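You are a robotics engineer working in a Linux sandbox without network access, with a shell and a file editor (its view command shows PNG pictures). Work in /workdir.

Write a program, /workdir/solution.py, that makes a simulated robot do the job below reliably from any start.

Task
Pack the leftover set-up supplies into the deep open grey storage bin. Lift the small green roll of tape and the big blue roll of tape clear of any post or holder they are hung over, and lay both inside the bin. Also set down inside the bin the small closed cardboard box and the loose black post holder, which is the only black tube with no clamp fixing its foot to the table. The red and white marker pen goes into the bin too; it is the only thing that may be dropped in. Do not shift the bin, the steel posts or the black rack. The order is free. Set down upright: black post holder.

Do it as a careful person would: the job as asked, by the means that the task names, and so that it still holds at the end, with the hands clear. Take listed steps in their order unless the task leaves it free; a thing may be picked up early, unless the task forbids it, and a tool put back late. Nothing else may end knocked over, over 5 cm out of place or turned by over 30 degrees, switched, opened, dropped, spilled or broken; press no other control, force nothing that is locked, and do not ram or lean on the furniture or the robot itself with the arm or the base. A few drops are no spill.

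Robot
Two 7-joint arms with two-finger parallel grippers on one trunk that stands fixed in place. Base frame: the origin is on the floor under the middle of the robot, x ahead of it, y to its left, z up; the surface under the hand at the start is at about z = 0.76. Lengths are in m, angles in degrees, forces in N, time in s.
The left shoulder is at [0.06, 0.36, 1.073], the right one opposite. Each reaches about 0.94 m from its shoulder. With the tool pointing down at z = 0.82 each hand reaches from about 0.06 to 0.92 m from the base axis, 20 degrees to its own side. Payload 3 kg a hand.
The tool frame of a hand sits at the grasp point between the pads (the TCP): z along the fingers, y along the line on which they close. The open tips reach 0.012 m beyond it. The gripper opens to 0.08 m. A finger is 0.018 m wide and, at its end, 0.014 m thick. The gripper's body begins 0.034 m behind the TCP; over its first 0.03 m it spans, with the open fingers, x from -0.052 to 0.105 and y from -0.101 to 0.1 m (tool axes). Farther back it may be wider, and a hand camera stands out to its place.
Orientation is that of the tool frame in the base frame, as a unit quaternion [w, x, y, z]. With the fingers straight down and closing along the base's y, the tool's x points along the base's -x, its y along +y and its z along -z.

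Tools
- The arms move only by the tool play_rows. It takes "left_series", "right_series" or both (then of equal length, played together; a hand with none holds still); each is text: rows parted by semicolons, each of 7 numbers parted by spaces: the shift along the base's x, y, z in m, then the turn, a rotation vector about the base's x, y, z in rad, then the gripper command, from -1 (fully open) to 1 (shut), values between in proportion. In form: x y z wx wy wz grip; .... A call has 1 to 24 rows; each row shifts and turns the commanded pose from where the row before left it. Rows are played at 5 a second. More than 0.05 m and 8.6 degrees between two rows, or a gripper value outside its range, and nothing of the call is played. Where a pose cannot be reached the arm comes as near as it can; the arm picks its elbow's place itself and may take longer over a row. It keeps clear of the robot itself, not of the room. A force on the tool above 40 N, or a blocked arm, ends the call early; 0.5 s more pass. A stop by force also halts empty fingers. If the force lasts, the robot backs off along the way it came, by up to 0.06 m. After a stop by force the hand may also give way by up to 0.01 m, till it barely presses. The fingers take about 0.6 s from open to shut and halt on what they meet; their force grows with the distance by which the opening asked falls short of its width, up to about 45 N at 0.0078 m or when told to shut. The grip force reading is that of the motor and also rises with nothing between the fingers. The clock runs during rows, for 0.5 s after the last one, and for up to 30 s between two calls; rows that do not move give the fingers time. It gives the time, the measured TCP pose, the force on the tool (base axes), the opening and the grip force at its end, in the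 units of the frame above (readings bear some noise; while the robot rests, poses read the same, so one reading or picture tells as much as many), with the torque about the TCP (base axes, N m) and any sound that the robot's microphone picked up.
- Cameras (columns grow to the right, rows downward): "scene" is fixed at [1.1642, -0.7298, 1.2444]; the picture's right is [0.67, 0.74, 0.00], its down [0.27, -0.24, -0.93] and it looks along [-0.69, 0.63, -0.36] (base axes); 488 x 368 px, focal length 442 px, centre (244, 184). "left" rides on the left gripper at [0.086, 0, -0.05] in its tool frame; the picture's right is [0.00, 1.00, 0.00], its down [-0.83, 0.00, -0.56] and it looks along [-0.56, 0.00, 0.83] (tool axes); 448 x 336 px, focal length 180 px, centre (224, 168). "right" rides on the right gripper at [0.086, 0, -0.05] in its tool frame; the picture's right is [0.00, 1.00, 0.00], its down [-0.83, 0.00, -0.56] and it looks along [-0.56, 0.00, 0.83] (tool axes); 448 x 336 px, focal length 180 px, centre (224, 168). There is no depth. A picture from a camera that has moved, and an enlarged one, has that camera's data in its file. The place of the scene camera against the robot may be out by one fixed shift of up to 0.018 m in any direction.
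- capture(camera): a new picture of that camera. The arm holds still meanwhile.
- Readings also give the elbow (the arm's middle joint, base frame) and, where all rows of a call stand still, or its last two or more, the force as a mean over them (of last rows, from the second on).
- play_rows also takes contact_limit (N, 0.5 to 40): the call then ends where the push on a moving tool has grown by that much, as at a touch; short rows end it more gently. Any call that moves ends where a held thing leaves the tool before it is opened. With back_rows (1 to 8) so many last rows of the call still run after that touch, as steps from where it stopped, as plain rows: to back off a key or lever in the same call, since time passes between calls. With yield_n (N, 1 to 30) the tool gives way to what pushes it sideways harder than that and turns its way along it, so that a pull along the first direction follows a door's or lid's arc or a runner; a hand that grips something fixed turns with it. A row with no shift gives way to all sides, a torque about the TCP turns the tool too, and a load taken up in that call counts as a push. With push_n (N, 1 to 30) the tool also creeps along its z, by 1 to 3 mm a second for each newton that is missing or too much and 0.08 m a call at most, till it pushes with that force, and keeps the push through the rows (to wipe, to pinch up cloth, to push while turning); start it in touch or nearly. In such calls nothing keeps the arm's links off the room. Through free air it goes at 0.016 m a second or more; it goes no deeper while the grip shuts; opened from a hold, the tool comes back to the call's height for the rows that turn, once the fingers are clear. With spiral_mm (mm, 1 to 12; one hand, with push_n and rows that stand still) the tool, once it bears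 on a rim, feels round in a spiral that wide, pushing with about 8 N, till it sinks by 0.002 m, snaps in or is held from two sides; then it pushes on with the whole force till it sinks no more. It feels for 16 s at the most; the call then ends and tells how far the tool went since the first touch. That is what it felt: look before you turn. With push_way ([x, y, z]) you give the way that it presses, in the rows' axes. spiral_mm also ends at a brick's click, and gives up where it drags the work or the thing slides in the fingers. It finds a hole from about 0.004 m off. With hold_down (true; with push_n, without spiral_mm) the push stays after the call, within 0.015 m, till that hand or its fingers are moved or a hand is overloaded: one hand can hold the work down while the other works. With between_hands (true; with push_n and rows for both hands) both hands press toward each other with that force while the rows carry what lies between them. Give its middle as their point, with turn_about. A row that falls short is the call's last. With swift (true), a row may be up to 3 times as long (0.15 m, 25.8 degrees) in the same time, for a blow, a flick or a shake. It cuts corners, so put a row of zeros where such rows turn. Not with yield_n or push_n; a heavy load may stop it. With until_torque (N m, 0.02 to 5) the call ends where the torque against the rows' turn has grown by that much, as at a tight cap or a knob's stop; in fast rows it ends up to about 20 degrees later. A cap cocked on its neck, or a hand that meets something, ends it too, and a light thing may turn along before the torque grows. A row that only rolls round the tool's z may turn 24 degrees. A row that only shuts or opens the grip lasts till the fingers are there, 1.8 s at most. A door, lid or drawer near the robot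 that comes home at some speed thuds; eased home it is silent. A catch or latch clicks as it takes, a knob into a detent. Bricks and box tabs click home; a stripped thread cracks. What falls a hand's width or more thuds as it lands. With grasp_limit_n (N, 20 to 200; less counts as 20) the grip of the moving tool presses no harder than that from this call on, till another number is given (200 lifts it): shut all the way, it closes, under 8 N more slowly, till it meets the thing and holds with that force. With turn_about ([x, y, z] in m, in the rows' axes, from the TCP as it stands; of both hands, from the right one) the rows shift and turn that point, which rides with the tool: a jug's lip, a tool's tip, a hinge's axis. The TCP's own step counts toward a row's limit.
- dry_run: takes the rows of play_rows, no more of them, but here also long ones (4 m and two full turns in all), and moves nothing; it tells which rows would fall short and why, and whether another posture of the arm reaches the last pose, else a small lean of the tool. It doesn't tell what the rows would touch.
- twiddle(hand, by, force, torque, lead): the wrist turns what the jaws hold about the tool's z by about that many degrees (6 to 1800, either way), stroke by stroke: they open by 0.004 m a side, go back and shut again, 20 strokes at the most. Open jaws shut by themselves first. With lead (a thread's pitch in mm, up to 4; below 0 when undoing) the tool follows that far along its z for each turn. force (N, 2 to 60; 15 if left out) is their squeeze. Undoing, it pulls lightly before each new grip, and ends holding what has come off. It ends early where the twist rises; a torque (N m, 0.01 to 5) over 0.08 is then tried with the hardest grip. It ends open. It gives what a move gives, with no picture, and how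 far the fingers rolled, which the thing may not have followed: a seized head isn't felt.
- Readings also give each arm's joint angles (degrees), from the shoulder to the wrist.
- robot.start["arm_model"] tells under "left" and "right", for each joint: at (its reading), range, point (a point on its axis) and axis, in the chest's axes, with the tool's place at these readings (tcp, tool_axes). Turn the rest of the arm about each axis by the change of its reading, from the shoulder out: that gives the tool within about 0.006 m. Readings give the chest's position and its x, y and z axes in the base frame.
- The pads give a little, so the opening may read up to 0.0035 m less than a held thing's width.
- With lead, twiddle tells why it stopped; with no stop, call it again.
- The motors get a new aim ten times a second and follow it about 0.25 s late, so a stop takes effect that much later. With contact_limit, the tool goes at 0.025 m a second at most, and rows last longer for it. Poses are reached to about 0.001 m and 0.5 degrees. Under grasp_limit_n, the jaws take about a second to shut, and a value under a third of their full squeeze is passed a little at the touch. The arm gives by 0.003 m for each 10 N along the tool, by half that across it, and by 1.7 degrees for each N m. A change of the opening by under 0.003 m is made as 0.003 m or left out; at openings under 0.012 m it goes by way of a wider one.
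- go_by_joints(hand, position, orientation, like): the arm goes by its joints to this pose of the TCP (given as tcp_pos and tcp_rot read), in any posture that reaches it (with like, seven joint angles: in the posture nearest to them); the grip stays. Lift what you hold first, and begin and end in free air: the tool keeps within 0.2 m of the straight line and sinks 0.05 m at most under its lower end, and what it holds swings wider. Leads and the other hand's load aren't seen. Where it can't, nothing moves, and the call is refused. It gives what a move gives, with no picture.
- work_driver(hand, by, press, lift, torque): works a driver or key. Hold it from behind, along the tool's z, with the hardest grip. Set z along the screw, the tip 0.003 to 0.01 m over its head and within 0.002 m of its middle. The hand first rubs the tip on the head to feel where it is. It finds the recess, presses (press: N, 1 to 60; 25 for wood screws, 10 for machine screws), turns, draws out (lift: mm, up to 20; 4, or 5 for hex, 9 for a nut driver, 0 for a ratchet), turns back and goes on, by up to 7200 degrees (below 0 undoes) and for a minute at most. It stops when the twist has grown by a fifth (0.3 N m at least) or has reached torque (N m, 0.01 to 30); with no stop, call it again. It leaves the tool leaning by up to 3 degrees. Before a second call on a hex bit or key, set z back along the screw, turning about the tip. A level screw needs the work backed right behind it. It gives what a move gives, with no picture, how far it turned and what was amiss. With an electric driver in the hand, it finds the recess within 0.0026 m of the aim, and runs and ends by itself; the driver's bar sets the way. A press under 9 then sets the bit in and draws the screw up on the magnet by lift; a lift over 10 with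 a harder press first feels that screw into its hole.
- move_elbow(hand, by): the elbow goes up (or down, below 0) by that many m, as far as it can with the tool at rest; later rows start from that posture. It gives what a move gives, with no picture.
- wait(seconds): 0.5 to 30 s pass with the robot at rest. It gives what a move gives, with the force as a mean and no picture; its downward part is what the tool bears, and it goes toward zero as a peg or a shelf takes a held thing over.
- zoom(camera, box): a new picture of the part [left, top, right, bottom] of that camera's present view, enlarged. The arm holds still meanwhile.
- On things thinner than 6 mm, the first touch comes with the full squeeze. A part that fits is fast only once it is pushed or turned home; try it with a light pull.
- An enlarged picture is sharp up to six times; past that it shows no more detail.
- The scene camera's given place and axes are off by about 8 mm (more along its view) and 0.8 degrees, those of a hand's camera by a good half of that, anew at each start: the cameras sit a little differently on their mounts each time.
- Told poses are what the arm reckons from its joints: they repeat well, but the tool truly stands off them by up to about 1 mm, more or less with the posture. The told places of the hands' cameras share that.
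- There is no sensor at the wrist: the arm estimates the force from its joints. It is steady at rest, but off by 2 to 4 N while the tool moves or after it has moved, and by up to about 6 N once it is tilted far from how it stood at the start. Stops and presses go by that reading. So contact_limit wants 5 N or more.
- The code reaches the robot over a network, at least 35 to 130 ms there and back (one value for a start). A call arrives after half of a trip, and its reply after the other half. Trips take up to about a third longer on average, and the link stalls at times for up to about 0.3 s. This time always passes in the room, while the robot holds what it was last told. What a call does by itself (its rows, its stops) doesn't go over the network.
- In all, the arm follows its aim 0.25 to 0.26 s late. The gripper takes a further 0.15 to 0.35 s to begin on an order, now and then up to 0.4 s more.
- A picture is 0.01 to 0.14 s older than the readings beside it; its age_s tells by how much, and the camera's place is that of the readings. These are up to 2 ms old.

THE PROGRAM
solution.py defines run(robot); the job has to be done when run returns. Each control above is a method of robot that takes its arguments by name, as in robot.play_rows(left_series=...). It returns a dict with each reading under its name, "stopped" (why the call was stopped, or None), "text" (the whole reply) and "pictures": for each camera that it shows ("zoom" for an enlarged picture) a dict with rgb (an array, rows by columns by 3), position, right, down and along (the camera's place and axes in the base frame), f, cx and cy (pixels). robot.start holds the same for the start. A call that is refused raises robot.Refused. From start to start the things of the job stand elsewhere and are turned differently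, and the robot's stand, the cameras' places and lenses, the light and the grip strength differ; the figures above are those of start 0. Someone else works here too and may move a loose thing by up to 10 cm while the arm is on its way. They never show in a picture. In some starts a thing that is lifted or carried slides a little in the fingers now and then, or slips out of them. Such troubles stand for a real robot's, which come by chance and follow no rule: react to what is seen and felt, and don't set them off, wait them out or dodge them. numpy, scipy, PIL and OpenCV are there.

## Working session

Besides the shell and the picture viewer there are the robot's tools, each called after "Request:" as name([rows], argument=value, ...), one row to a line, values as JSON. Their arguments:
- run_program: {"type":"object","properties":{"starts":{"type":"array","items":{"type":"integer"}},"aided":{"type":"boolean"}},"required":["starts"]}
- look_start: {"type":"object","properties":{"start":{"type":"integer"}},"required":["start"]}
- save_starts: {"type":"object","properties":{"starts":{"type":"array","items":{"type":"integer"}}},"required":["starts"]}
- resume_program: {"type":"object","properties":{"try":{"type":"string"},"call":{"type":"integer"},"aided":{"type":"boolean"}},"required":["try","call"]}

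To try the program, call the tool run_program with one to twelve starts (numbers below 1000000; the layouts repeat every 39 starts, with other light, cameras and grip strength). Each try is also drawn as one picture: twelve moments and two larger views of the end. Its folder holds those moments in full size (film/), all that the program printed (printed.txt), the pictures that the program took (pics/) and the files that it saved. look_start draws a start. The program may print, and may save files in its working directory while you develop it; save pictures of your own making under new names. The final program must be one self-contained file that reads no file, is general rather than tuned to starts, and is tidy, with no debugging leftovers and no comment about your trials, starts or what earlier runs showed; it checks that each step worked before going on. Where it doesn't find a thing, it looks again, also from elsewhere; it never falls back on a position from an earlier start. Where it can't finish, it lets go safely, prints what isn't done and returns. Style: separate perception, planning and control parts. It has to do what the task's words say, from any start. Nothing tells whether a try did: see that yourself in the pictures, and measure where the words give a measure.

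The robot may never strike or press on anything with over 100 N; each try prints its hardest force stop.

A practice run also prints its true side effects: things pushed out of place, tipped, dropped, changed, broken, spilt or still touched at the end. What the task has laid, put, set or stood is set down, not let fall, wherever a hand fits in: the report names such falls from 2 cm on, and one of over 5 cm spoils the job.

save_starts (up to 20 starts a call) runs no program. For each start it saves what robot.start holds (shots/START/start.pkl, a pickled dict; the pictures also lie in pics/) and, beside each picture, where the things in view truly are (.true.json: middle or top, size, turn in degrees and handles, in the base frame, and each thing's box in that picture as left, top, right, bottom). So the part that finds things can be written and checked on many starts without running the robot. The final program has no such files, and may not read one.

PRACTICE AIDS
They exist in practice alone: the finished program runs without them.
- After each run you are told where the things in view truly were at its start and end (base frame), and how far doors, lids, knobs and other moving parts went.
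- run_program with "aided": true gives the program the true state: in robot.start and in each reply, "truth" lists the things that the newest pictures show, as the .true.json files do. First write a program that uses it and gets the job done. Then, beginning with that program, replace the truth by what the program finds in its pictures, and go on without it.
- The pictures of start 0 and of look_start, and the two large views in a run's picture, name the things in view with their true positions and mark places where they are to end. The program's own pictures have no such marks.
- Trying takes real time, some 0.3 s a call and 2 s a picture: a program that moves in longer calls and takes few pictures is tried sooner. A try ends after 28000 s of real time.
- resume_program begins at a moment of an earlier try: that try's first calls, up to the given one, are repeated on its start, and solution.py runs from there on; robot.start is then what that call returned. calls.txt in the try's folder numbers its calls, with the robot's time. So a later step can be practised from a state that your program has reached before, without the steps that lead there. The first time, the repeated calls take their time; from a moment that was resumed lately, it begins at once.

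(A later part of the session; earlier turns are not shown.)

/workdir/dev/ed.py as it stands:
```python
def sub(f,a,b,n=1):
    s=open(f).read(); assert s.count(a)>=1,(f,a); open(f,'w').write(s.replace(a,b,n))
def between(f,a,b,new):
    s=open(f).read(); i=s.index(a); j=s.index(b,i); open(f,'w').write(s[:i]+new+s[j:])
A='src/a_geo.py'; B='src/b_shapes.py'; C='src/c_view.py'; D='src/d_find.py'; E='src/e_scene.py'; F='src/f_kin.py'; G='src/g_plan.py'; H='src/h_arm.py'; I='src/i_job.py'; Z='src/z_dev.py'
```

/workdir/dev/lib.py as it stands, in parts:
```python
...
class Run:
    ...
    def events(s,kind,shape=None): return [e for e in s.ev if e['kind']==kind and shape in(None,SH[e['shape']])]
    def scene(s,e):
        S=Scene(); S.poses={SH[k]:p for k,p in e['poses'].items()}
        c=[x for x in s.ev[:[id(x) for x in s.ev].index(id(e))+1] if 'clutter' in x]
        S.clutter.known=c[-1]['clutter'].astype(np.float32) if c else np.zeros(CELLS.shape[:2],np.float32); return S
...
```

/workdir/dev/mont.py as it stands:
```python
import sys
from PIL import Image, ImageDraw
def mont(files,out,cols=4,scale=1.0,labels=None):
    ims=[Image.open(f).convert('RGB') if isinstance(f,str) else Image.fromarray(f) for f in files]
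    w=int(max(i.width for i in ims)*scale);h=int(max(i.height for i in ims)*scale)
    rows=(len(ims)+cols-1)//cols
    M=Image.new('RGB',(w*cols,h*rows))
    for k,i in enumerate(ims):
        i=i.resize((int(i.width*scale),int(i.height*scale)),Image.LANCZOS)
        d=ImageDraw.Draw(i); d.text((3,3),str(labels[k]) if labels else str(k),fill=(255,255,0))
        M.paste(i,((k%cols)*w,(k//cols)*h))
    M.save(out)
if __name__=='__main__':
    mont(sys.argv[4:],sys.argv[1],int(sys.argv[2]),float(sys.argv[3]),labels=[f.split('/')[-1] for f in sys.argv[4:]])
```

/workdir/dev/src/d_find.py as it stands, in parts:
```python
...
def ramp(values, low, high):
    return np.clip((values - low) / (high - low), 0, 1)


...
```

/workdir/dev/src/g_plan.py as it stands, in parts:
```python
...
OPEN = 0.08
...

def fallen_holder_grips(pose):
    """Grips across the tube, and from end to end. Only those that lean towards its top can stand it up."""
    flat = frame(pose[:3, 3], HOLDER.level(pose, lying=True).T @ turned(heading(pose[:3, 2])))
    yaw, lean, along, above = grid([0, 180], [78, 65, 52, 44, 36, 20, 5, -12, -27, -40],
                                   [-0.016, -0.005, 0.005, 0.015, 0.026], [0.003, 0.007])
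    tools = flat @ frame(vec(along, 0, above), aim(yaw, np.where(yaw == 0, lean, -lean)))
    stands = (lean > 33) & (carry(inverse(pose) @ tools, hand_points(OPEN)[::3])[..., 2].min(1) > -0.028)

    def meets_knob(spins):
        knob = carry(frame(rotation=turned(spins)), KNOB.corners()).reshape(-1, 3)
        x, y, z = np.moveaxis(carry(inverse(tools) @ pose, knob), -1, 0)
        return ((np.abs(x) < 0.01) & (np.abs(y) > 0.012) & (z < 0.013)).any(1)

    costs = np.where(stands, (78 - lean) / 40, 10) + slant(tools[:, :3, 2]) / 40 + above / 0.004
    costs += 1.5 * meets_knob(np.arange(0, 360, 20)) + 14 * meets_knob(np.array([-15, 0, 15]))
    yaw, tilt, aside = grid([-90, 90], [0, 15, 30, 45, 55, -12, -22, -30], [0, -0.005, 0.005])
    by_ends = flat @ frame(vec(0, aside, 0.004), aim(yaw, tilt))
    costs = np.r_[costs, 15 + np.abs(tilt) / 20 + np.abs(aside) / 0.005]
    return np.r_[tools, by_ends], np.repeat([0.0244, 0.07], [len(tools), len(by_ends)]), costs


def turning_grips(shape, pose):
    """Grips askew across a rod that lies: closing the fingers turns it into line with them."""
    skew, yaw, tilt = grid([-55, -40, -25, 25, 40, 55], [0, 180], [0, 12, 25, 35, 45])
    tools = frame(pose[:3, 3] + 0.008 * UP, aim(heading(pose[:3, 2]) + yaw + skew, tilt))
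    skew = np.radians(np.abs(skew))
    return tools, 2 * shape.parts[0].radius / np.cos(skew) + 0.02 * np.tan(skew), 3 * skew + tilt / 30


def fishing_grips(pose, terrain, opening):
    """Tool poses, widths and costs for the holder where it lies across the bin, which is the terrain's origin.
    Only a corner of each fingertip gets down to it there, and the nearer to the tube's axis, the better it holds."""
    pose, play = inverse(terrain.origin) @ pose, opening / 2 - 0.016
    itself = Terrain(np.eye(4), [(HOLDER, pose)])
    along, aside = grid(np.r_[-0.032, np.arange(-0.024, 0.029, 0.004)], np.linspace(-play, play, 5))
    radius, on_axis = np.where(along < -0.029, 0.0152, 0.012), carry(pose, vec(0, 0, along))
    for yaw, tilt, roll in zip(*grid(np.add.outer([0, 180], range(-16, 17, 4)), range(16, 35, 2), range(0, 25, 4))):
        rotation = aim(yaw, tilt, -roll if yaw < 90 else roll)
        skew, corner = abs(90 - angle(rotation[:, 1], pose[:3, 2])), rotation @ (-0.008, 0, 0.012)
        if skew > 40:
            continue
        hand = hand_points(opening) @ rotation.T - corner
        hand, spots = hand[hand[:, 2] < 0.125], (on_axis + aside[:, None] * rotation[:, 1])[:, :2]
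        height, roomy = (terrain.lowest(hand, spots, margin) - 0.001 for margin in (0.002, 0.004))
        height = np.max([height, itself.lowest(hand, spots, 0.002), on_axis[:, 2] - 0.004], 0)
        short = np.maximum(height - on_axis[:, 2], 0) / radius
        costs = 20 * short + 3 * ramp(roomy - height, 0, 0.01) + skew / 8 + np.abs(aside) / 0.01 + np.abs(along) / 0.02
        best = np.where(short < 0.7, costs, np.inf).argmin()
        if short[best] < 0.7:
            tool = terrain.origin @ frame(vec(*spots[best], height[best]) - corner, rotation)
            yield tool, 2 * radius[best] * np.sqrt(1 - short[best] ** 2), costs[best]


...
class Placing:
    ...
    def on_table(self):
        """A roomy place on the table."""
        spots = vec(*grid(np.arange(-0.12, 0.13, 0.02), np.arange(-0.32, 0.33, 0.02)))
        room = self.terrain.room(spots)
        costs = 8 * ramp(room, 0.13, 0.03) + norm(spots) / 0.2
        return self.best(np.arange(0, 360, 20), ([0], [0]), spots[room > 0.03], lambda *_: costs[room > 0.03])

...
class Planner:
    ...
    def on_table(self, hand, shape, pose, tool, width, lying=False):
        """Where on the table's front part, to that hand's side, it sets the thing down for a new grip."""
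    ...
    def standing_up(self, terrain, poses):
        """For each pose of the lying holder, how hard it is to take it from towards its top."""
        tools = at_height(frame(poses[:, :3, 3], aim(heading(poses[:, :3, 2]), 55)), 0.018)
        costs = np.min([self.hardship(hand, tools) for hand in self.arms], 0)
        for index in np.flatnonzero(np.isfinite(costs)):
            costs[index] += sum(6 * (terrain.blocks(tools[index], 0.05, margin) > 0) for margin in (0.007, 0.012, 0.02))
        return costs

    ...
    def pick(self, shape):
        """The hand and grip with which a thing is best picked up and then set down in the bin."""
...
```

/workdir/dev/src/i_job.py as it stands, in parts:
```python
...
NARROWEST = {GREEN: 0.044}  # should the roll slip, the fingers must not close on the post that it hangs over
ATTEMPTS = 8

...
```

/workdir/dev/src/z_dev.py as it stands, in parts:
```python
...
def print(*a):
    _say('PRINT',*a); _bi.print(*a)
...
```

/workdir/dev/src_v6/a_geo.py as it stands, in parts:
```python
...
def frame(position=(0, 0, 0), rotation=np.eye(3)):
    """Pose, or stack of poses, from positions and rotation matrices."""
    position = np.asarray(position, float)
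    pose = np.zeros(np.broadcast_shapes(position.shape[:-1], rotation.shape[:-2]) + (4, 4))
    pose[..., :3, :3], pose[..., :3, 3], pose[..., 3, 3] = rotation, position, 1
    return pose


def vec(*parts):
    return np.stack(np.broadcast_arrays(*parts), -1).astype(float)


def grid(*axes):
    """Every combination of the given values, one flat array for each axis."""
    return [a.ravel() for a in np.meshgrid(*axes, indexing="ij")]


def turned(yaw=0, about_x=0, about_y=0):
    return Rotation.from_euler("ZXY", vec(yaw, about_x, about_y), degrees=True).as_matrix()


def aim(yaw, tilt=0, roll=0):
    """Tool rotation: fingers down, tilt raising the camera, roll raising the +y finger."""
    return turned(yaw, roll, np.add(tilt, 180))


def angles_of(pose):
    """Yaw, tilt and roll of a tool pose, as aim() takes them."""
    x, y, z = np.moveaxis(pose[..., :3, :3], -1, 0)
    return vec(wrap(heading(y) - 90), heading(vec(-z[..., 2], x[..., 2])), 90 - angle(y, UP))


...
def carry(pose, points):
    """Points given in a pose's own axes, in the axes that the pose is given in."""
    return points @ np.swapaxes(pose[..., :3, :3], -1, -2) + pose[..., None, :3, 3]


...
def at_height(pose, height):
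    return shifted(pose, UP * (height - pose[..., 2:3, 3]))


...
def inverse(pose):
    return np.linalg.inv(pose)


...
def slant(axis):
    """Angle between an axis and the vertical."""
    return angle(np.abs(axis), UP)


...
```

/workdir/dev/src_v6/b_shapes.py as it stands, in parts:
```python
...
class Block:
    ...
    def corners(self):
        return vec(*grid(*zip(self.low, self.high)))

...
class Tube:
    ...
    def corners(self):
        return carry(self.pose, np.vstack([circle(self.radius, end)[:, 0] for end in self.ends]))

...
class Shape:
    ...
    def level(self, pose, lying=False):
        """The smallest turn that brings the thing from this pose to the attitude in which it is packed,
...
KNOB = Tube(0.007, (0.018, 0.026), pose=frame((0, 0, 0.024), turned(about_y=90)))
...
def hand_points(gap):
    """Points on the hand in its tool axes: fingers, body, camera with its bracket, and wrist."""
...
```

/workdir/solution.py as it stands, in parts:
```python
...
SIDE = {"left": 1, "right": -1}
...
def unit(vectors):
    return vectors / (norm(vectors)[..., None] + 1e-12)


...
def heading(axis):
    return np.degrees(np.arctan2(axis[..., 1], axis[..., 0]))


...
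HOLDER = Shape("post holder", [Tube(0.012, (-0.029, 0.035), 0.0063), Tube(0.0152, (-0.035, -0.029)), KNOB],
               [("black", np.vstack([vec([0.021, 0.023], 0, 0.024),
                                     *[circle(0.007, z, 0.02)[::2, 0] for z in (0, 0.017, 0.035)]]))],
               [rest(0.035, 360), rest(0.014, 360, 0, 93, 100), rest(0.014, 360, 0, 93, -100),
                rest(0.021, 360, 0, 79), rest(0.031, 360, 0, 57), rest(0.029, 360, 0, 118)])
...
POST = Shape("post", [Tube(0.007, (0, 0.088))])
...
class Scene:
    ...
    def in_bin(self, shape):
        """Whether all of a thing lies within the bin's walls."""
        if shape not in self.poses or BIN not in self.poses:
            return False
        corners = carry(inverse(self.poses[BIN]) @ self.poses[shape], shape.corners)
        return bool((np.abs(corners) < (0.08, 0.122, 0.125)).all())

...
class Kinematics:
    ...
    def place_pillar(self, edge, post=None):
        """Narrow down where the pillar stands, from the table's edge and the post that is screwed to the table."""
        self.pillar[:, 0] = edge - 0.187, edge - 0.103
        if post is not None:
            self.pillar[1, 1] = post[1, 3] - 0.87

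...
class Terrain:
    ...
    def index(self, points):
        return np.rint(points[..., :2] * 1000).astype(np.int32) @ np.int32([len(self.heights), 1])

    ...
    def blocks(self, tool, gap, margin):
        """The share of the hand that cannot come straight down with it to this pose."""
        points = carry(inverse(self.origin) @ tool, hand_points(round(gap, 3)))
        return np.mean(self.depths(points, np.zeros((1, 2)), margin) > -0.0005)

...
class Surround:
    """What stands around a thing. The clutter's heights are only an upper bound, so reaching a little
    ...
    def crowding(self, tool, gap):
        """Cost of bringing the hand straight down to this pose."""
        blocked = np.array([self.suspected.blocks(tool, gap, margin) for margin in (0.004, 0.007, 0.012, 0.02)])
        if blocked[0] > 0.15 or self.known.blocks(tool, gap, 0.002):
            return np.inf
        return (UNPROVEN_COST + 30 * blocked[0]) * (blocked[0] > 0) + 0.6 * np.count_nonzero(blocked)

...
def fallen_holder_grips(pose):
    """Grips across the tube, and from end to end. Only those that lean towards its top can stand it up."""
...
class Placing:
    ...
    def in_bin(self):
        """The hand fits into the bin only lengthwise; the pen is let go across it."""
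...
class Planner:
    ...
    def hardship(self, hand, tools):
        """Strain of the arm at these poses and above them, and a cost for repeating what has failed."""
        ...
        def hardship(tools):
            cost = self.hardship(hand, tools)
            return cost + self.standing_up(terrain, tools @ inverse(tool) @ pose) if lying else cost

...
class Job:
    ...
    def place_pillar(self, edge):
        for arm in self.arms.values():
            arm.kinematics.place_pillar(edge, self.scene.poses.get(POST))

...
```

```bash
cd /workdir; cp dev/final_v6.py solution.py; d=$(ls -d runs/* | tail -1); echo $d; grep -v "search\|confirm\|PRINT\|as was asked" $d/log.txt | cut -c1-170
```

```text
runs/047_start178
[ 14 347s  29c] PICK post holder left 4.4  [0.673, -0.128, 0.036] [-179.0, 18.0, -8.0] w 0.0302 op 0.038
[ 21 365s  29c]    shut 0.0 22.3
[ 33 383s  59c]    SEEK post holder [3, 4, 5] 1.07 [0.614, -0.139, 0.019] err [-0.4, 1.6, 1.5] yaw -95.4 tilt 89/92
[ 33 383s  62c] PICK post holder right 1.9  [0.604, -0.143, 0.032] [1.0, 26.0, 12.0] w 0.0240 op 0.038
[ 46 436s  62c]    shut 0.0241 28.2
[ 48 437s  62c] STOP play_rows stopped in row 1 (right hand): the held thing left the tool; the commanded pose is now the measured one [-1.2, -0.4, -0.4]
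[ 48 437s  62c]    TOUCH off [2.7, 0.4, -68.5] F [-1.2, -0.4, -0.4] gap 0.0
[ 61 456s  92c]    SEEK post holder [6, 7, 8] 0.97 [0.613, -0.128, 0.019] err [-0.4, 0.8, 0.8] yaw -96.9 tilt 89/92
[ 61 456s  96c] PICK post holder right 1.7  [0.597, -0.134, 0.032] [1.0, 30.0, 16.0] w 0.0240 op 0.038
[ 69 501s  96c]    shut 0.0238 28.5
[ 71 504s  96c] STOP play_rows stopped in row 7 (right hand): the held thing left the tool; the commanded pose is now the measured one [-1.2, -1.4, 0.3]
[ 71 504s  96c]    TOUCH off [-0.2, -0.3, -44.4] F [-1.2, -1.4, 0.3] gap 0.0
[ 84 522s 124c]    SEEK post holder [9, 10, 11] 0.98 [0.614, -0.123, 0.019] err [0.1, 1.2, 0.8] yaw -94.2 tilt 90/92
[ 84 522s 128c] PICK post holder right 2.0  [0.597, -0.13, 0.032] [1.0, 30.0, 16.0] w 0.0240 op 0.038
[ 92 567s 128c]    shut 0.0241 28.1
[ 97 575s 129c]    in_hand post holder 12 1.06/1.09 moved [0.2, -0.4, -1.2] [-2.0, -5.0, 2.0] gap 0.0241 err [-0.2, 1.0, 1.1] yaw -96.0 tilt 85/92
[ 97 575s 129c] PLACE post holder inf
[ 98 578s 129c] PLACE table post holder inf
[ 99 581s 130c] PLACE lying table post holder 23.5 tool [0.037, -0.205, 0.03] [-37.0, 35.0, 16.0] rest [0.054, -0.21, 0.015] fall -0 over 17
[102 585s 130c]    in_hand post holder 13 1.09/1.11 moved [-0.1, -0.8, 0.3] [-1.0, 2.0, 1.0] gap 0.0241 err [-1.2, 0.4, 2.0] yaw -79.8 tilt 87/85
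[104 590s 130c]    TOUCH off [0.6, 0.3, 2.6] F [-1.9, -2.9, 2.6] gap 0.0241
[117 610s 133c] PICK post holder right 36.0  [0.589, 0.042, 0.018] [142.0, 9.0, 0.0] w 0.0244 op 0.044
[127 632s 135c]    shut 0.0255 28.1
[132 640s 136c]    in_hand post holder 19 1.09/1.09 moved [1.4, 0.2, -0.0] [0.0, 0.0, 0.0] gap 0.0255 err [-0.4, -1.2, 0.9] yaw -95.0 tilt 87/92
[132 640s 136c] PLACE post holder inf
[133 643s 137c] PLACE table post holder inf
[134 645s 137c] PLACE lying table post holder 23.2 tool [0.052, -0.225, 0.018] [-97.0, 12.0, -0.0] rest [0.054, -0.21, 0.015] fall 0 over 15
[136 648s 138c]    in_hand post holder 20 1.17/1.17 moved [0.2, 0.5, 0.3] [0.0, -0.0, 0.0] gap 0.0255 err [-0.9, 0.0, 0.6] yaw -89.0 tilt 90/89
[138 659s 138c]    TOUCH off [0.4, 0.2, 3.4] F [-0.2, -0.8, -0.6] gap 0.0255
[151 679s 141c] PICK post holder left 35.9  [0.602, 0.047, 0.017] [-98.0, 6.0, 0.0] w 0.0244 op 0.044
[165 710s 143c]    shut 0.0255 27.7
[170 718s 144c]    in_hand post holder 26 0.94/0.94 moved [-1.0, -0.2, -0.2] [37.0, 2.0, 2.0] gap 0.0252 err [-0.7, -0.6, 4.3] yaw -95.1 tilt 88/93
[170 718s 144c] PLACE post holder inf
[171 721s 145c] PLACE table post holder inf
[172 723s 145c] PLACE lying table post holder 2.1 tool [0.082, -0.459, 0.018] [143.0, 4.0, -0.0] rest [0.069, -0.449, 0.015] fall 0 over 15
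[175 726s 146c]    in_hand post holder 27 0.98/0.99 moved [-2.4, 0.3, 2.7] [-81.0, 3.0, -3.0] gap 0.0252 err [4.1, 2.4, -5.2] yaw -110.9 tilt 87/92
[175 726s 147c] PLACE lying table post holder 2.2 tool [0.073, -0.468, 0.031] [103.0, 1.0, -0.0] rest [0.069, -0.449, 0.027] fall 0 over 15
[177 730s 148c]    in_hand post holder 28 1.00/1.00 moved [1.7, -0.6, -1.8] [-72.0, -2.0, -2.0] gap 0.0252 err [9.4, 0.9, -0.1] yaw 91.6 tilt 88/89
[191 757s 151c] PICK post holder left 36.0  [0.601, 0.286, 0.018] [-72.0, 10.0, 0.0] w 0.0244 op 0.044
[201 779s 153c]    shut 0.0244 28.3
[206 787s 153c]    in_hand post holder 34 0.92/0.93 moved [-5.2, 0.3, 3.5] [-116.0, -1.0, -9.0] gap 0.0244 err [1.0, -1.8, -13.1] yaw 84.2 tilt 85/92
[206 787s 154c] PLACE post holder inf
[207 790s 154c] PLACE table post holder inf
[208 792s 154c] PLACE lying table post holder 2.0 tool [0.079, -0.466, 0.032] [123.0, 5.0, -0.0] rest [0.069, -0.449, 0.025] fall 0 over 15
[210 794s 155c]    in_hand post holder 35 1.01/1.02 moved [0.9, 0.6, -1.4] [62.0, -1.0, 6.0] gap 0.0244 err [-0.4, -2.6, -6.2] yaw 86.2 tilt 88/87
[225 823s 189c]    SEEK post holder [36, 37, 38] 1.04 [0.595, 0.274, 0.014] err [0.7, 1.6, 0.8] yaw 97.9 tilt 87/92
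[225 823s 189c] PICK post holder left 36.0  [0.588, 0.288, 0.018] [-66.0, 8.0, 0.0] w 0.0244 op 0.044
[235 872s 191c]    shut 0.0244 28.4
[240 880s 192c]    in_hand post holder 41 1.05/1.02 moved [-2.5, 0.8, 4.1] [-2.0, 6.0, -0.0] gap 0.0244 err [1.9, -0.0, 0.0] yaw 114.0 tilt 81/99
[240 880s 192c] PLACE post holder inf
[241 883s 192c] PLACE table post holder inf
[242 886s 193c] PLACE lying table post holder 2.4 tool [0.073, -0.467, 0.021] [103.0, -1.0, -0.0] rest [0.069, -0.449, 0.015] fall -0 over 15
[244 888s 194c]    in_hand post holder 42 1.05/1.07 moved [0.5, -0.3, -0.8] [-4.0, -0.0, 0.0] gap 0.0244 err [0.6, 0.5, 0.3] yaw 90.6 tilt 90/90
```

```bash
cd /workdir; cmp solution.py dev/final_v6.py && echo final-in-place; cd dev; cat > q23.py <<'E'
from lib import *
for d,edge in (('046_start192',0.36),('047_start178',0.56)):
    R=Run(d)
    for e in R.events('pick',HOLDER):
        S=R.scene(e); S.clutter.edge=edge
        if S.in_bin(HOLDER): continue
        P=Planner(S,R.K)
        for k in R.K.values(): k.place_pillar(edge,S.poses[POST])
        pose=S.poses[HOLDER]; sur=Surround(S,HOLDER)
        tools,w,c=fallen_holder_grips(pose)
        lean=np.degrees(np.arcsin(-(tools[:,:3,2]@unit(pose[:3,2]*(1,1,0)))))
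        print(d,pose[:3,3].round(3),'head %.0f'%heading(pose[:3,2]),'knob',pose[:3,0].round(2))
        for y in (1,-1):
          for L in (78,65,52,44,36):
            ii=[i for i in range(100*(y<0)+10*(78,65,52,44,36).index(L),100*(y<0)+10*(78,65,52,44,36).index(L)+10) if c[i]<10]
            if not ii: continue
            hs={h:P.hardship(h,tools[ii]).min() for h in SIDE}
            if min(hs.values())==np.inf and L!=44: continue
            cr=min(sur.crowding(tools[i],0.0444)+1e3*(sur.itself.blocks(tools[i],0.0444,0.002)>0) for i in ii)
            print('    cam',y,'lean',L,'n',len(ii),'c %.1f'%c[ii].min(),'hard L %.1f R %.1f'%tuple(hs.values()),'crowd %.1f'%cr)
E
python q23.py
```

```text
final-in-place
046_start192 [0.42  0.289 0.014] head 61 knob [-0.86  0.47 -0.22]
    cam 1 lean 65 n 1 c 5.3 hard L 3.0 R inf crowd inf
    cam 1 lean 52 n 2 c 4.3 hard L 0.0 R inf crowd 1000.0
    cam -1 lean 65 n 1 c 5.3 hard L 3.0 R inf crowd inf
    cam -1 lean 52 n 2 c 4.3 hard L 0.0 R inf crowd inf
    cam -1 lean 44 n 3 c 4.3 hard L 0.0 R inf crowd inf
    cam -1 lean 36 n 3 c 4.3 hard L 0.0 R inf crowd inf
046_start192 [0.414 0.292 0.014] head 63 knob [-0.9   0.44 -0.03]
    cam 1 lean 52 n 1 c 5.3 hard L 0.0 R inf crowd 1000.0
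    cam -1 lean 52 n 1 c 5.3 hard L 0.0 R inf crowd inf
    cam -1 lean 44 n 2 c 4.3 hard L 0.0 R inf crowd inf
    cam -1 lean 36 n 2 c 4.3 hard L 0.0 R inf crowd inf
047_start178 [0.602 0.032 0.014] head -38 knob [-0.61 -0.76 -0.22]
    cam 1 lean 52 n 2 c 4.3 hard L inf R 0.5 crowd inf
    cam -1 lean 52 n 2 c 4.3 hard L inf R 0.5 crowd inf
    cam -1 lean 44 n 3 c 4.3 hard L inf R 0.0 crowd inf
    cam -1 lean 36 n 3 c 4.3 hard L 1.3 R 0.0 crowd inf
047_start178 [0.6   0.032 0.014] head -98 knob [-0.94  0.14 -0.33]
    cam 1 lean 65 n 1 c 5.2 hard L 3.3 R inf crowd inf
    cam 1 lean 52 n 3 c 4.2 hard L 0.0 R inf crowd inf
    cam -1 lean 44 n 3 c 4.2 hard L inf R 1.6 crowd inf
    cam -1 lean 36 n 4 c 4.2 hard L inf R 0.7 crowd inf
047_start178 [0.605 0.271 0.014] head -72 knob [-0.39 -0.21  0.9 ]
047_start178 [0.595 0.274 0.014] head -66 knob [-0.41 -0.24  0.88]
```

```bash
cd /workdir/dev; cat > e74.py <<'E'
from ed import *
between(G,'def fallen_holder_grips','def turning_grips','''def fallen_holder_grips(pose):
    """Grips across the tube, across its knob where that lies to one side, and from end to end.
    Only those that lean towards its top can stand it up."""
    flat = frame(pose[:3, 3], HOLDER.level(pose, lying=True).T @ turned(heading(pose[:3, 2])))
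    _, knob_aside, knob_up = pose[:3, 0] @ flat[:3, :3]
    yaw, lean, along, above = grid([0, 180], [78, 65, 52, 44, 38, 20, 5, -12, -27, -40],
                                   [-0.016, -0.005, 0.005, 0.015, 0.024], [0.003, 0.0055, 0.008])
    over_knob = (along > 0.02) & (abs(knob_up) < 0.5)
    position = vec(along, 0.007 * knob_aside * over_knob, above)
    tools = flat @ frame(position, aim(yaw, np.where(yaw == 0, lean, -lean)))
    stands = (lean > 33) & (carry(inverse(pose) @ tools, hand_points(OPEN)[::3])[..., 2].min(1) > -0.028)

    def meets_knob(spins):
        knob = carry(frame(rotation=turned(spins)), KNOB.corners()).reshape(-1, 3)
        x, y, z = np.moveaxis(carry(inverse(tools) @ pose, knob), -1, 0)
        return ((np.abs(x) < 0.01) & (np.abs(y) > 0.012) & (z < 0.013)).any(1) & ~over_knob

    costs = np.where(stands, (78 - lean) / 40, 16) + slant(tools[:, :3, 2]) / 40 + above / 0.004
    costs += 1.5 * meets_knob(np.arange(0, 360, 20)) + 14 * (knob_up < 0.5) * meets_knob(np.array([-15, 0, 15]))
    yaw, tilt, aside = grid([-90, 90], [0, 15, 30, 45, 55, -12, -22, -30], [0, -0.005, 0.005])
    by_ends = flat @ frame(vec(0, aside, 0.004), aim(yaw, tilt))
    costs = np.r_[costs, 21 + np.abs(tilt) / 20 + np.abs(aside) / 0.005]
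    return np.r_[tools, by_ends], np.r_[np.where(over_knob, 0.039, 0.0244), np.full(len(by_ends), 0.07)], costs


''')
sub(G,'''        tools = at_height(frame(poses[:, :3, 3], aim(heading(poses[:, :3, 2]), 55)), 0.018)
''','''        tools = at_height(frame(poses[:, :3, 3] + 0.024 * poses[:, :3, 2], aim(heading(poses[:, :3, 2]), 44)), 0.02)
''')
sub(G,"terrain.blocks(tools[index], 0.05, margin)","terrain.blocks(tools[index], 0.06, margin)")
sub(G,'''        short = np.maximum(height - on_axis[:, 2], 0) / radius
        costs = 20 * short + 3 * ramp(roomy - height, 0, 0.01) + skew / 8 + np.abs(aside) / 0.01 + np.abs(along) / 0.02
''','''        short = (height - on_axis[:, 2]) / radius
        costs = 16 * (short + 0.35) + 3 * ramp(roomy - height, 0, 0.01) + skew / 6 + np.abs(aside) / 0.006
        costs += np.abs(along) / 0.02 + 6 * (along < -0.029)
''')
sub(G,"np.sqrt(1 - short[best] ** 2)","np.sqrt(1 - max(short[best], 0) ** 2)")
sub(I,"ATTEMPTS = 8","ATTEMPTS = 14")
E
python e74.py; cat > q24.py <<'E'
from lib import *
for d in sorted(glob.glob('/workdir/runs/02[24]_*'))+sorted(glob.glob('/workdir/runs/04[567]_*')):
    if not os.path.exists(d+'/log.pkl'): continue
    R=Run(d); out=[]
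    for e in R.events('pick',HOLDER):
        S=R.scene(e); pose=S.poses[HOLDER]
        if pose[2,2]>0.8 or S.in_bin(HOLDER): continue
        S.clutter.edge=edge=S.poses[POST][0,3]-0.3
        P=Planner(S,R.K)
        for k in R.K.values(): k.place_pillar(edge,S.poses[POST])
        o=P.pick(HOLDER)
        if o.hand is None: out.append('None'); continue
        lean=np.degrees(np.arcsin(-(o.tool[:3,2]@unit(pose[:3,2]*(1,1,0)))))
        up=P.on_table(o.hand,HOLDER,pose,o.tool,o.width).cost
        out.append('%s c%.0f t%.0f l%.0f w%.0f up%.0f'%(o.hand[0],o.cost-25,angles_of(o.tool)[1],lean,o.width*1e3,up))
    if out: print(d[14:],' | '.join(out),flush=True)
E
python q24.py
```

```text
022_start119 l c20 t6 l6 w24 upinf | l c21 t15 l15 w24 upinf | l c17 t-7 l-7 w24 upinf | l c17 t-7 l-7 w24 upinf | l c17 t8 l8 w24 upinf | l c14 t41 l41 w39 up3 | l c17 t10 l10 w24 upinf | l c17 t11 l11 w24 upinf | l c15 t41 l41 w39 up3
022_start123 r c5 t-5 l5 w24 up2 | r c5 t-4 l4 w24 up2
022_start124 l c24 t-22 l3 w70 upinf | r c34 t-12 l5 w70 upinf
022_start126 None | l c-9 t-31 l31 w24 up3
022_start128 r c20 t30 l-30 w24 upinf | r c20 t30 l-30 w24 upinf
022_start129 l c6 t-13 l13 w24 up1 | l c6 t-10 l10 w24 up1
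024_start119 l c-18 t-17 l17 w24 up2
024_start123 r c5 t-6 l6 w24 up2
024_start124 r c5 t41 l41 w39 up3 | r c5 t41 l41 w39 up3
024_start129 l c-19 t-27 l27 w24 up1
045_start196 l c3 t44 l44 w39 up1
046_start192 l c3 t47 l47 w39 up0 | l c3 t47 l47 w39 up0
047_start178 r c17 t9 l-9 w24 upinf | l c17 t6 l6 w24 upinf | l c4 t49 l49 w24 up2 | l c4 t47 l47 w24 up2
```

```bash
cd /workdir/dev; ls; ls src; wc -l src/*; cat build.sh buildf.py; ls ../runs | tail -8
```

```text
arm0.py
base.py
build.sh
buildf.py
buildx.sh
cal0.py
cal1.py
cal10.pkl
e1.py
e2.py
e3.py
e4.py
e5.py
e70.py
e71.py
e72.py
e73.py
e74.py
ed.py
final_v6.py
g1.py
g2.py
g3.py
geo.py
h1.py
h2.py
k1.py
k2.py
k3.py
k4.py
k5.py
k6.py
k7.py
l1.py
lib.py
m1.py
m2.py
m3.py
m4.py
m5.py
mont.py
p1.py
q1.py
q10.py
q11.py
q12.py
q13.py
q14.py
q2.py
q20.py
q21.py
q22.py
q23.py
q24.py
q3.py
q3a.txt
q3b.txt
q4.py
q5.py
q6.py
q7.py
q8.py
q9.py
r1.py
r10.py
r2.py
r3.py
r4.py
r5.py
r6.py
r7.py
r8.py
r9.py
sl.py
src
src_v1
src_v2
src_v3
src_v4
src_v5
src_v6
stub.py
sumr.py
t1.py
t2.py
t3.py
t4.py
tab.py
v
z_drop.py
z_fish.py
z_slip.py
z_stress.py
a_geo.py
b_shapes.py
c_view.py
d_find.py
e_scene.py
f_kin.py
g_plan.py
h_arm.py
i_job.py
s_survey.py
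z_dev.py
   125 src/a_geo.py
   208 src/b_shapes.py
   222 src/c_view.py
   212 src/d_find.py
   153 src/e_scene.py
   145 src/f_kin.py
   442 src/g_plan.py
   138 src/h_arm.py
   247 src/i_job.py
    17 src/s_survey.py
    78 src/z_dev.py
  1987 total
#!/bin/sh
# build.sh [dev]
cd /workdir/dev
if [ "$1" = dev ]; then cat src/[a-i]_*.py src/z_dev.py > ../solution.py; else cat src/[a-i]_*.py > ../solution.py; fi
python -c "import runpy; runpy.run_path(\"../solution.py\")" && wc -l ../solution.py
import sys,glob,pickle,zlib,base64
L=pickle.load(open('/workdir/runs/%s/log.pkl'%sys.argv[1],'rb'))
L['views']=L['views'][:13]; L['events']=[dict(kind=x['kind'],shape=x['shape'],poses=x['poses']) for x in L['events'] if x['kind']=='pick']
s=''.join(open(f).read() for f in sorted(glob.glob('/workdir/dev/src/[a-i]_*.py'))+['/workdir/dev/src/z_dev.py','/workdir/dev/z_fish.py'])
open('/workdir/solution.py','w').write(s+'\nOLD=%r\n'%base64.b85encode(zlib.compress(pickle.dumps(L))))
043_start2050
043_start2053
043_start2062
043_start2066
044_start2050
045_start196
046_start192
047_start178
```

```bash
cd /workdir/dev; cat src/i_job.py
```

```text
# ======================================================================================
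# Control: the job
# ======================================================================================

SURVEY = {"left": [(0.48, 0.24, 0, 10), (0.5, 0.04, 0, 28), (0.66, 0.06, -80, 25), (0.68, 0.26, -160, 25),
                   (0.64, 0.46, -80, 12), (0.48, 0.46, -10, 28)],
          "right": [(0.48, -0.06, 0, 10), (0.66, -0.08, 80, 25), (0.76, -0.26, 160, 20), (0.66, -0.3, 90, 32),
                    (0.6, -0.28, 10, 28)]}
SQUEEZE = {BOX: 25}
NARROWEST = {GREEN: 0.044}  # should the roll slip, the fingers must not close on the post that it hangs over
ATTEMPTS = 14


@contextmanager
def attempt(subject):
    """Report a setback and go on."""
    try:
        yield
    except Setback as reason:
        print(f"{subject}: {reason}")


class Job:
    def __init__(self, robot):
        self.robot, self.scene, self.busy, self.missed = robot, Scene(), None, {}
        self.arms = {hand: Arm(robot, hand) for hand in SIDE}
        self.planner = Planner(self.scene, {hand: arm.kinematics for hand, arm in self.arms.items()})

    def run(self):
        self.survey()
        self.scene.doubts[BIN] = self.scene.poses.get(BIN, frame(PARK["right"][:3, 3]))[:3, 3]
        for shape in 2 * SUPPLIES:
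            self.pack(shape)
        for hand, arm in self.arms.items():
            with attempt(f"{hand} arm"):
                arm.park()
        left_over = [shape.name for shape in SUPPLIES if not self.scene.packed(shape)]
        print("Not done: " + ", ".join(left_over) if left_over else "Everything is in the bin.")

    def use(self, hand):
        """The arm to work with, once the other one is out of its way."""
        for other, arm in self.arms.items():
            if other != hand:
                arm.park()
        self.busy = hand
        return self.arms[hand]

    def survey(self):
        views = {hand: [arm.view(self.robot.start)] for hand, arm in self.arms.items()}
        with attempt("survey"):
            if self.arms["left"].pose[1, 3] < 0.15:
                self.arms["left"].park()
        for hand, arm in self.arms.items():
            for x, y, yaw, tilt in SURVEY[hand]:
                with attempt("survey"):
                    self.use(hand).travel(frame((x, y, 0.28), aim(yaw, tilt)))
                    views[hand].append(arm.view())
            arm.mounting = calibrate(views[hand])
            self.place_pillar(table_edge(views["left"]))
        self.scene.survey(views["left"] + views["right"])
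        self.place_pillar(self.scene.clutter.edge)

    def place_pillar(self, edge):
        for arm in self.arms.values():
            arm.kinematics.place_pillar(edge, self.scene.poses.get(POST))

    def look_round(self, point):
        """Views of a point from three sides, by the arm that takes them more easily."""
        looks = [self.planner.look(hand, point * (1, 1, 0), arm.pose) for hand, arm in self.arms.items()]
        look = min(looks, key=lambda option: option.cost + 2 * (option.hand != self.busy))
        if look.hand is None:
            return []
        arm = self.use(look.hand)
        arm.rise()
        arm.open(OPEN)
        views = []
        for tool in look.tools:
            arm.travel(tool)
            views.append(arm.view())
        return views

    def locate(self, shape):
        """Look for a thing where it should be, then all over the table; tells whether it was found."""
        scene, best = self.scene, Sighting()
        first = scene.doubts.setdefault(shape, scene.poses.get(shape, PARK["left"])[:3, 3])
        sweep = vec(*grid(scene.clutter.edge + np.array([0.12, 0.32]), [-0.5, -0.2, 0.1, 0.4], 0))
        for point in [first] if scene.in_bin(shape) else [first, *sweep[np.argsort(norm(sweep - first))]]:
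            views = self.look_round(point)
            found = scene.find(shape, views, point)
            best = clearest(best, found)
            if scene.is_sure(shape, found):
                break
        if best.match < GOOD_MATCH[shape]:
            return False
        if best is not found or norm((best.pose[:3, 3] - point)[:2]) > 0.05:
            scene.poses[shape], point = best.pose, best.pose[:3, 3]
            views = self.look_round(point)
            found = scene.find(shape, views, point)
        if not scene.accept(shape, found):
            return False
        scene.note_clutter(views)
        if scene.in_bin(shape) and shape is not BIN:
            scene.review(shape, views)
        return True

    def pack(self, shape):
        scene, shifts = self.scene, 2
        for _ in range(ATTEMPTS):
            with attempt(shape.name):
                if scene.packed(shape) or BIN in scene.doubts and not self.locate(BIN):
                    return
                if not self.locate(shape) or scene.packed(shape):
                    return
                pick = self.planner.pick(shape)
                if pick.cramped and shifts > 0 and (self.drag if shape is BOX else self.turn)(shape):
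                    shifts -= 1
                elif pick.hand is None:
                    return
                else:
                    self.deliver(self.pick_up(shape, pick))

    def approach(self, arm, shape, tool):
        """Come down on a thing, looking on the way whether it is still there. The bin's wall hides it from the
        hand's camera; and one that was missed like this, yet found again in the same place, is merely hidden too."""
        pose, lowest = self.scene.poses[shape], max(0.045 - tool[2, :3] @ CAMERA_AT, 0)
        hidden = self.scene.in_bin(shape) or shape in self.missed and apart(self.missed[shape], pose) < 0.005
        arm.travel(at_height(tool, CRUISE))
        arm.move(at_height(tool, max(ABOVE_ALL, tool[2, 3] + lowest + 0.05) + 0.02))
        for height in (lowest + 0.035, lowest):
            free = arm.feel(shifted(tool, height * UP))
            shift = np.zeros(3) if hidden else self.scene.drift(shape, arm.view())
            if shift is None:
                self.missed[shape] = pose
                raise Setback("it is not to be seen where it was")
            if not free:
                break
        if not (free and arm.feel(shifted(tool, shift / 2))) and apart(arm.pose, tool) > 0.003:
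            self.planner.failures.append(tool)
            raise Setback("the hand met something on its way down")

    def turn(self, shape):
        """Turn a rod where it lies; tells whether there was a way to."""
        pick = self.planner.turn(shape)
        if pick.cramped:
            return False
        arm = self.use(pick.hand)
        arm.open(pick.opening)
        self.approach(arm, shape, pick.tool)
        arm.shut(20)
        arm.open(pick.opening)
        return True

    def drag(self, shape):
        """Draw a thing out of a tight spot; tells whether there was a way to."""
        drag = self.planner.drag(shape)
        if drag.hand is None:
            return False
        arm = self.use(drag.hand)
        arm.open(DRAG_GAP)
        self.approach(arm, shape, drag.tool)
        self.scene.doubts[shape] = self.scene.poses[shape][:3, 3] + drag.shift
        arm.move(arm.pose, push_n=6, push_way=[0, 0, -1])
        arm.move(shifted(arm.pose, drag.shift), 0.005, push_n=6, push_way=[0, 0, -1])
        return True

    def pick_up(self, shape, pick):
        scene, arm = self.scene, self.use(pick.hand)
        arm.open(pick.opening)
        self.approach(arm, shape, pick.tool)
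        arm.shut(SQUEEZE.get(shape, 200), NARROWEST.get(shape, 0.0))
        if not -0.005 < arm.gap - pick.width < (0.017 if shape is HOLDER else 0.005):
            arm.open(pick.opening)
            self.planner.failures.append(pick.tool)
            raise Setback("the fingers did not close on it")
        return Load(arm, shape, scene.poses[shape])

    def lift(self, load):
        """Lift it straight off whatever it hangs over."""
        scene, arm = self.scene, load.arm
        unhook = np.zeros(3)
        if scene.hung(load.shape):
            unhook = 0.003 * unit((scene.poses[POST] - load.pose)[:3, 3] * (1, 1, 0))
        del scene.poses[load.shape]
        for shift in (unhook + 0.006 * UP, 0.075 * UP):
            if not arm.feel(shifted(arm.pose, shift), 10):
                raise Setback(arm.reading["stopped"])
        arm.rise()

    def deliver(self, load):
        """Set a thing down in the bin; failing that, on the table for a new grip, or where it came from."""
        onto_side = [partial(self.onto_table, lying=True)] * (load.shape is HOLDER)
        for step in (self.into_bin, self.onto_table, *onto_side, self.put_back):
            with attempt(load.shape.name):
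                step(load)
                return
            self.scene.doubts[load.shape] = load.pose[:3, 3]
            if not load.arm.holds(doubtful=True):
                return
        load.release()

    def into_bin(self, load):
        self.lift(load)
        if not load.look(load.arm.view()):
            raise Setback("it cannot be made out between the fingers")
        self.set_down(load, self.planner.in_bin)
        middle = (self.scene.poses[load.shape] + self.scene.poses[BIN])[:3, 3] / 2
        self.scene.settle(load.shape, self.look_round(middle))

    def onto_table(self, load, lying=False):
        self.set_down(load, partial(self.planner.on_table, lying=lying), lying)

    def put_back(self, load):
        if norm((load.arm.pose - load.taken_at)[:2, 3]) > 0.01:
            load.arm.travel(at_height(load.taken_at, CRUISE))
        load.arm.feel(load.taken_at)
        self.scene.doubts[load.shape] = load.pose[:3, 3]
        load.release()

    def set_down(self, load, choose, lying=False):
        """Lower a thing to the place that choose picks, and let go once it is seen to be there."""
        arm, shape = load.arm, load.shape
        for slack in (0.003, 0.003, 0.004, 0.005, 0.006):
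            place = choose(arm.hand, shape, load.pose, arm.pose, arm.gap)
            if place.cost > REGRIP_COST:
                break
            planned = place.tool @ load.held
            arm.travel(at_height(place.tool, CRUISE))
            view = arm.view()
            seen = load.look(view)
            if apart(place.tool @ load.held, planned) > slack:
                continue
            if seen and self.scene.drift(BIN, view) is not None:
                arm.move(place.over, 0.02)
            arm.feel(shifted(place.tool, -0.003 * UP * (shape is HOLDER)))
            load.check()
            if apart(load.pose, planned) < (0.016 if lying else 2 * slack):
                self.scene.poses[shape], self.scene.doubts[shape] = place.rest, place.rest[:3, 3]
                return load.release(place.opening)
            self.planner.failures.append(place.tool)
            arm.rise()
        raise Setback("it cannot be set down there as it is held")


def run(robot):
    Job(robot).run()
```

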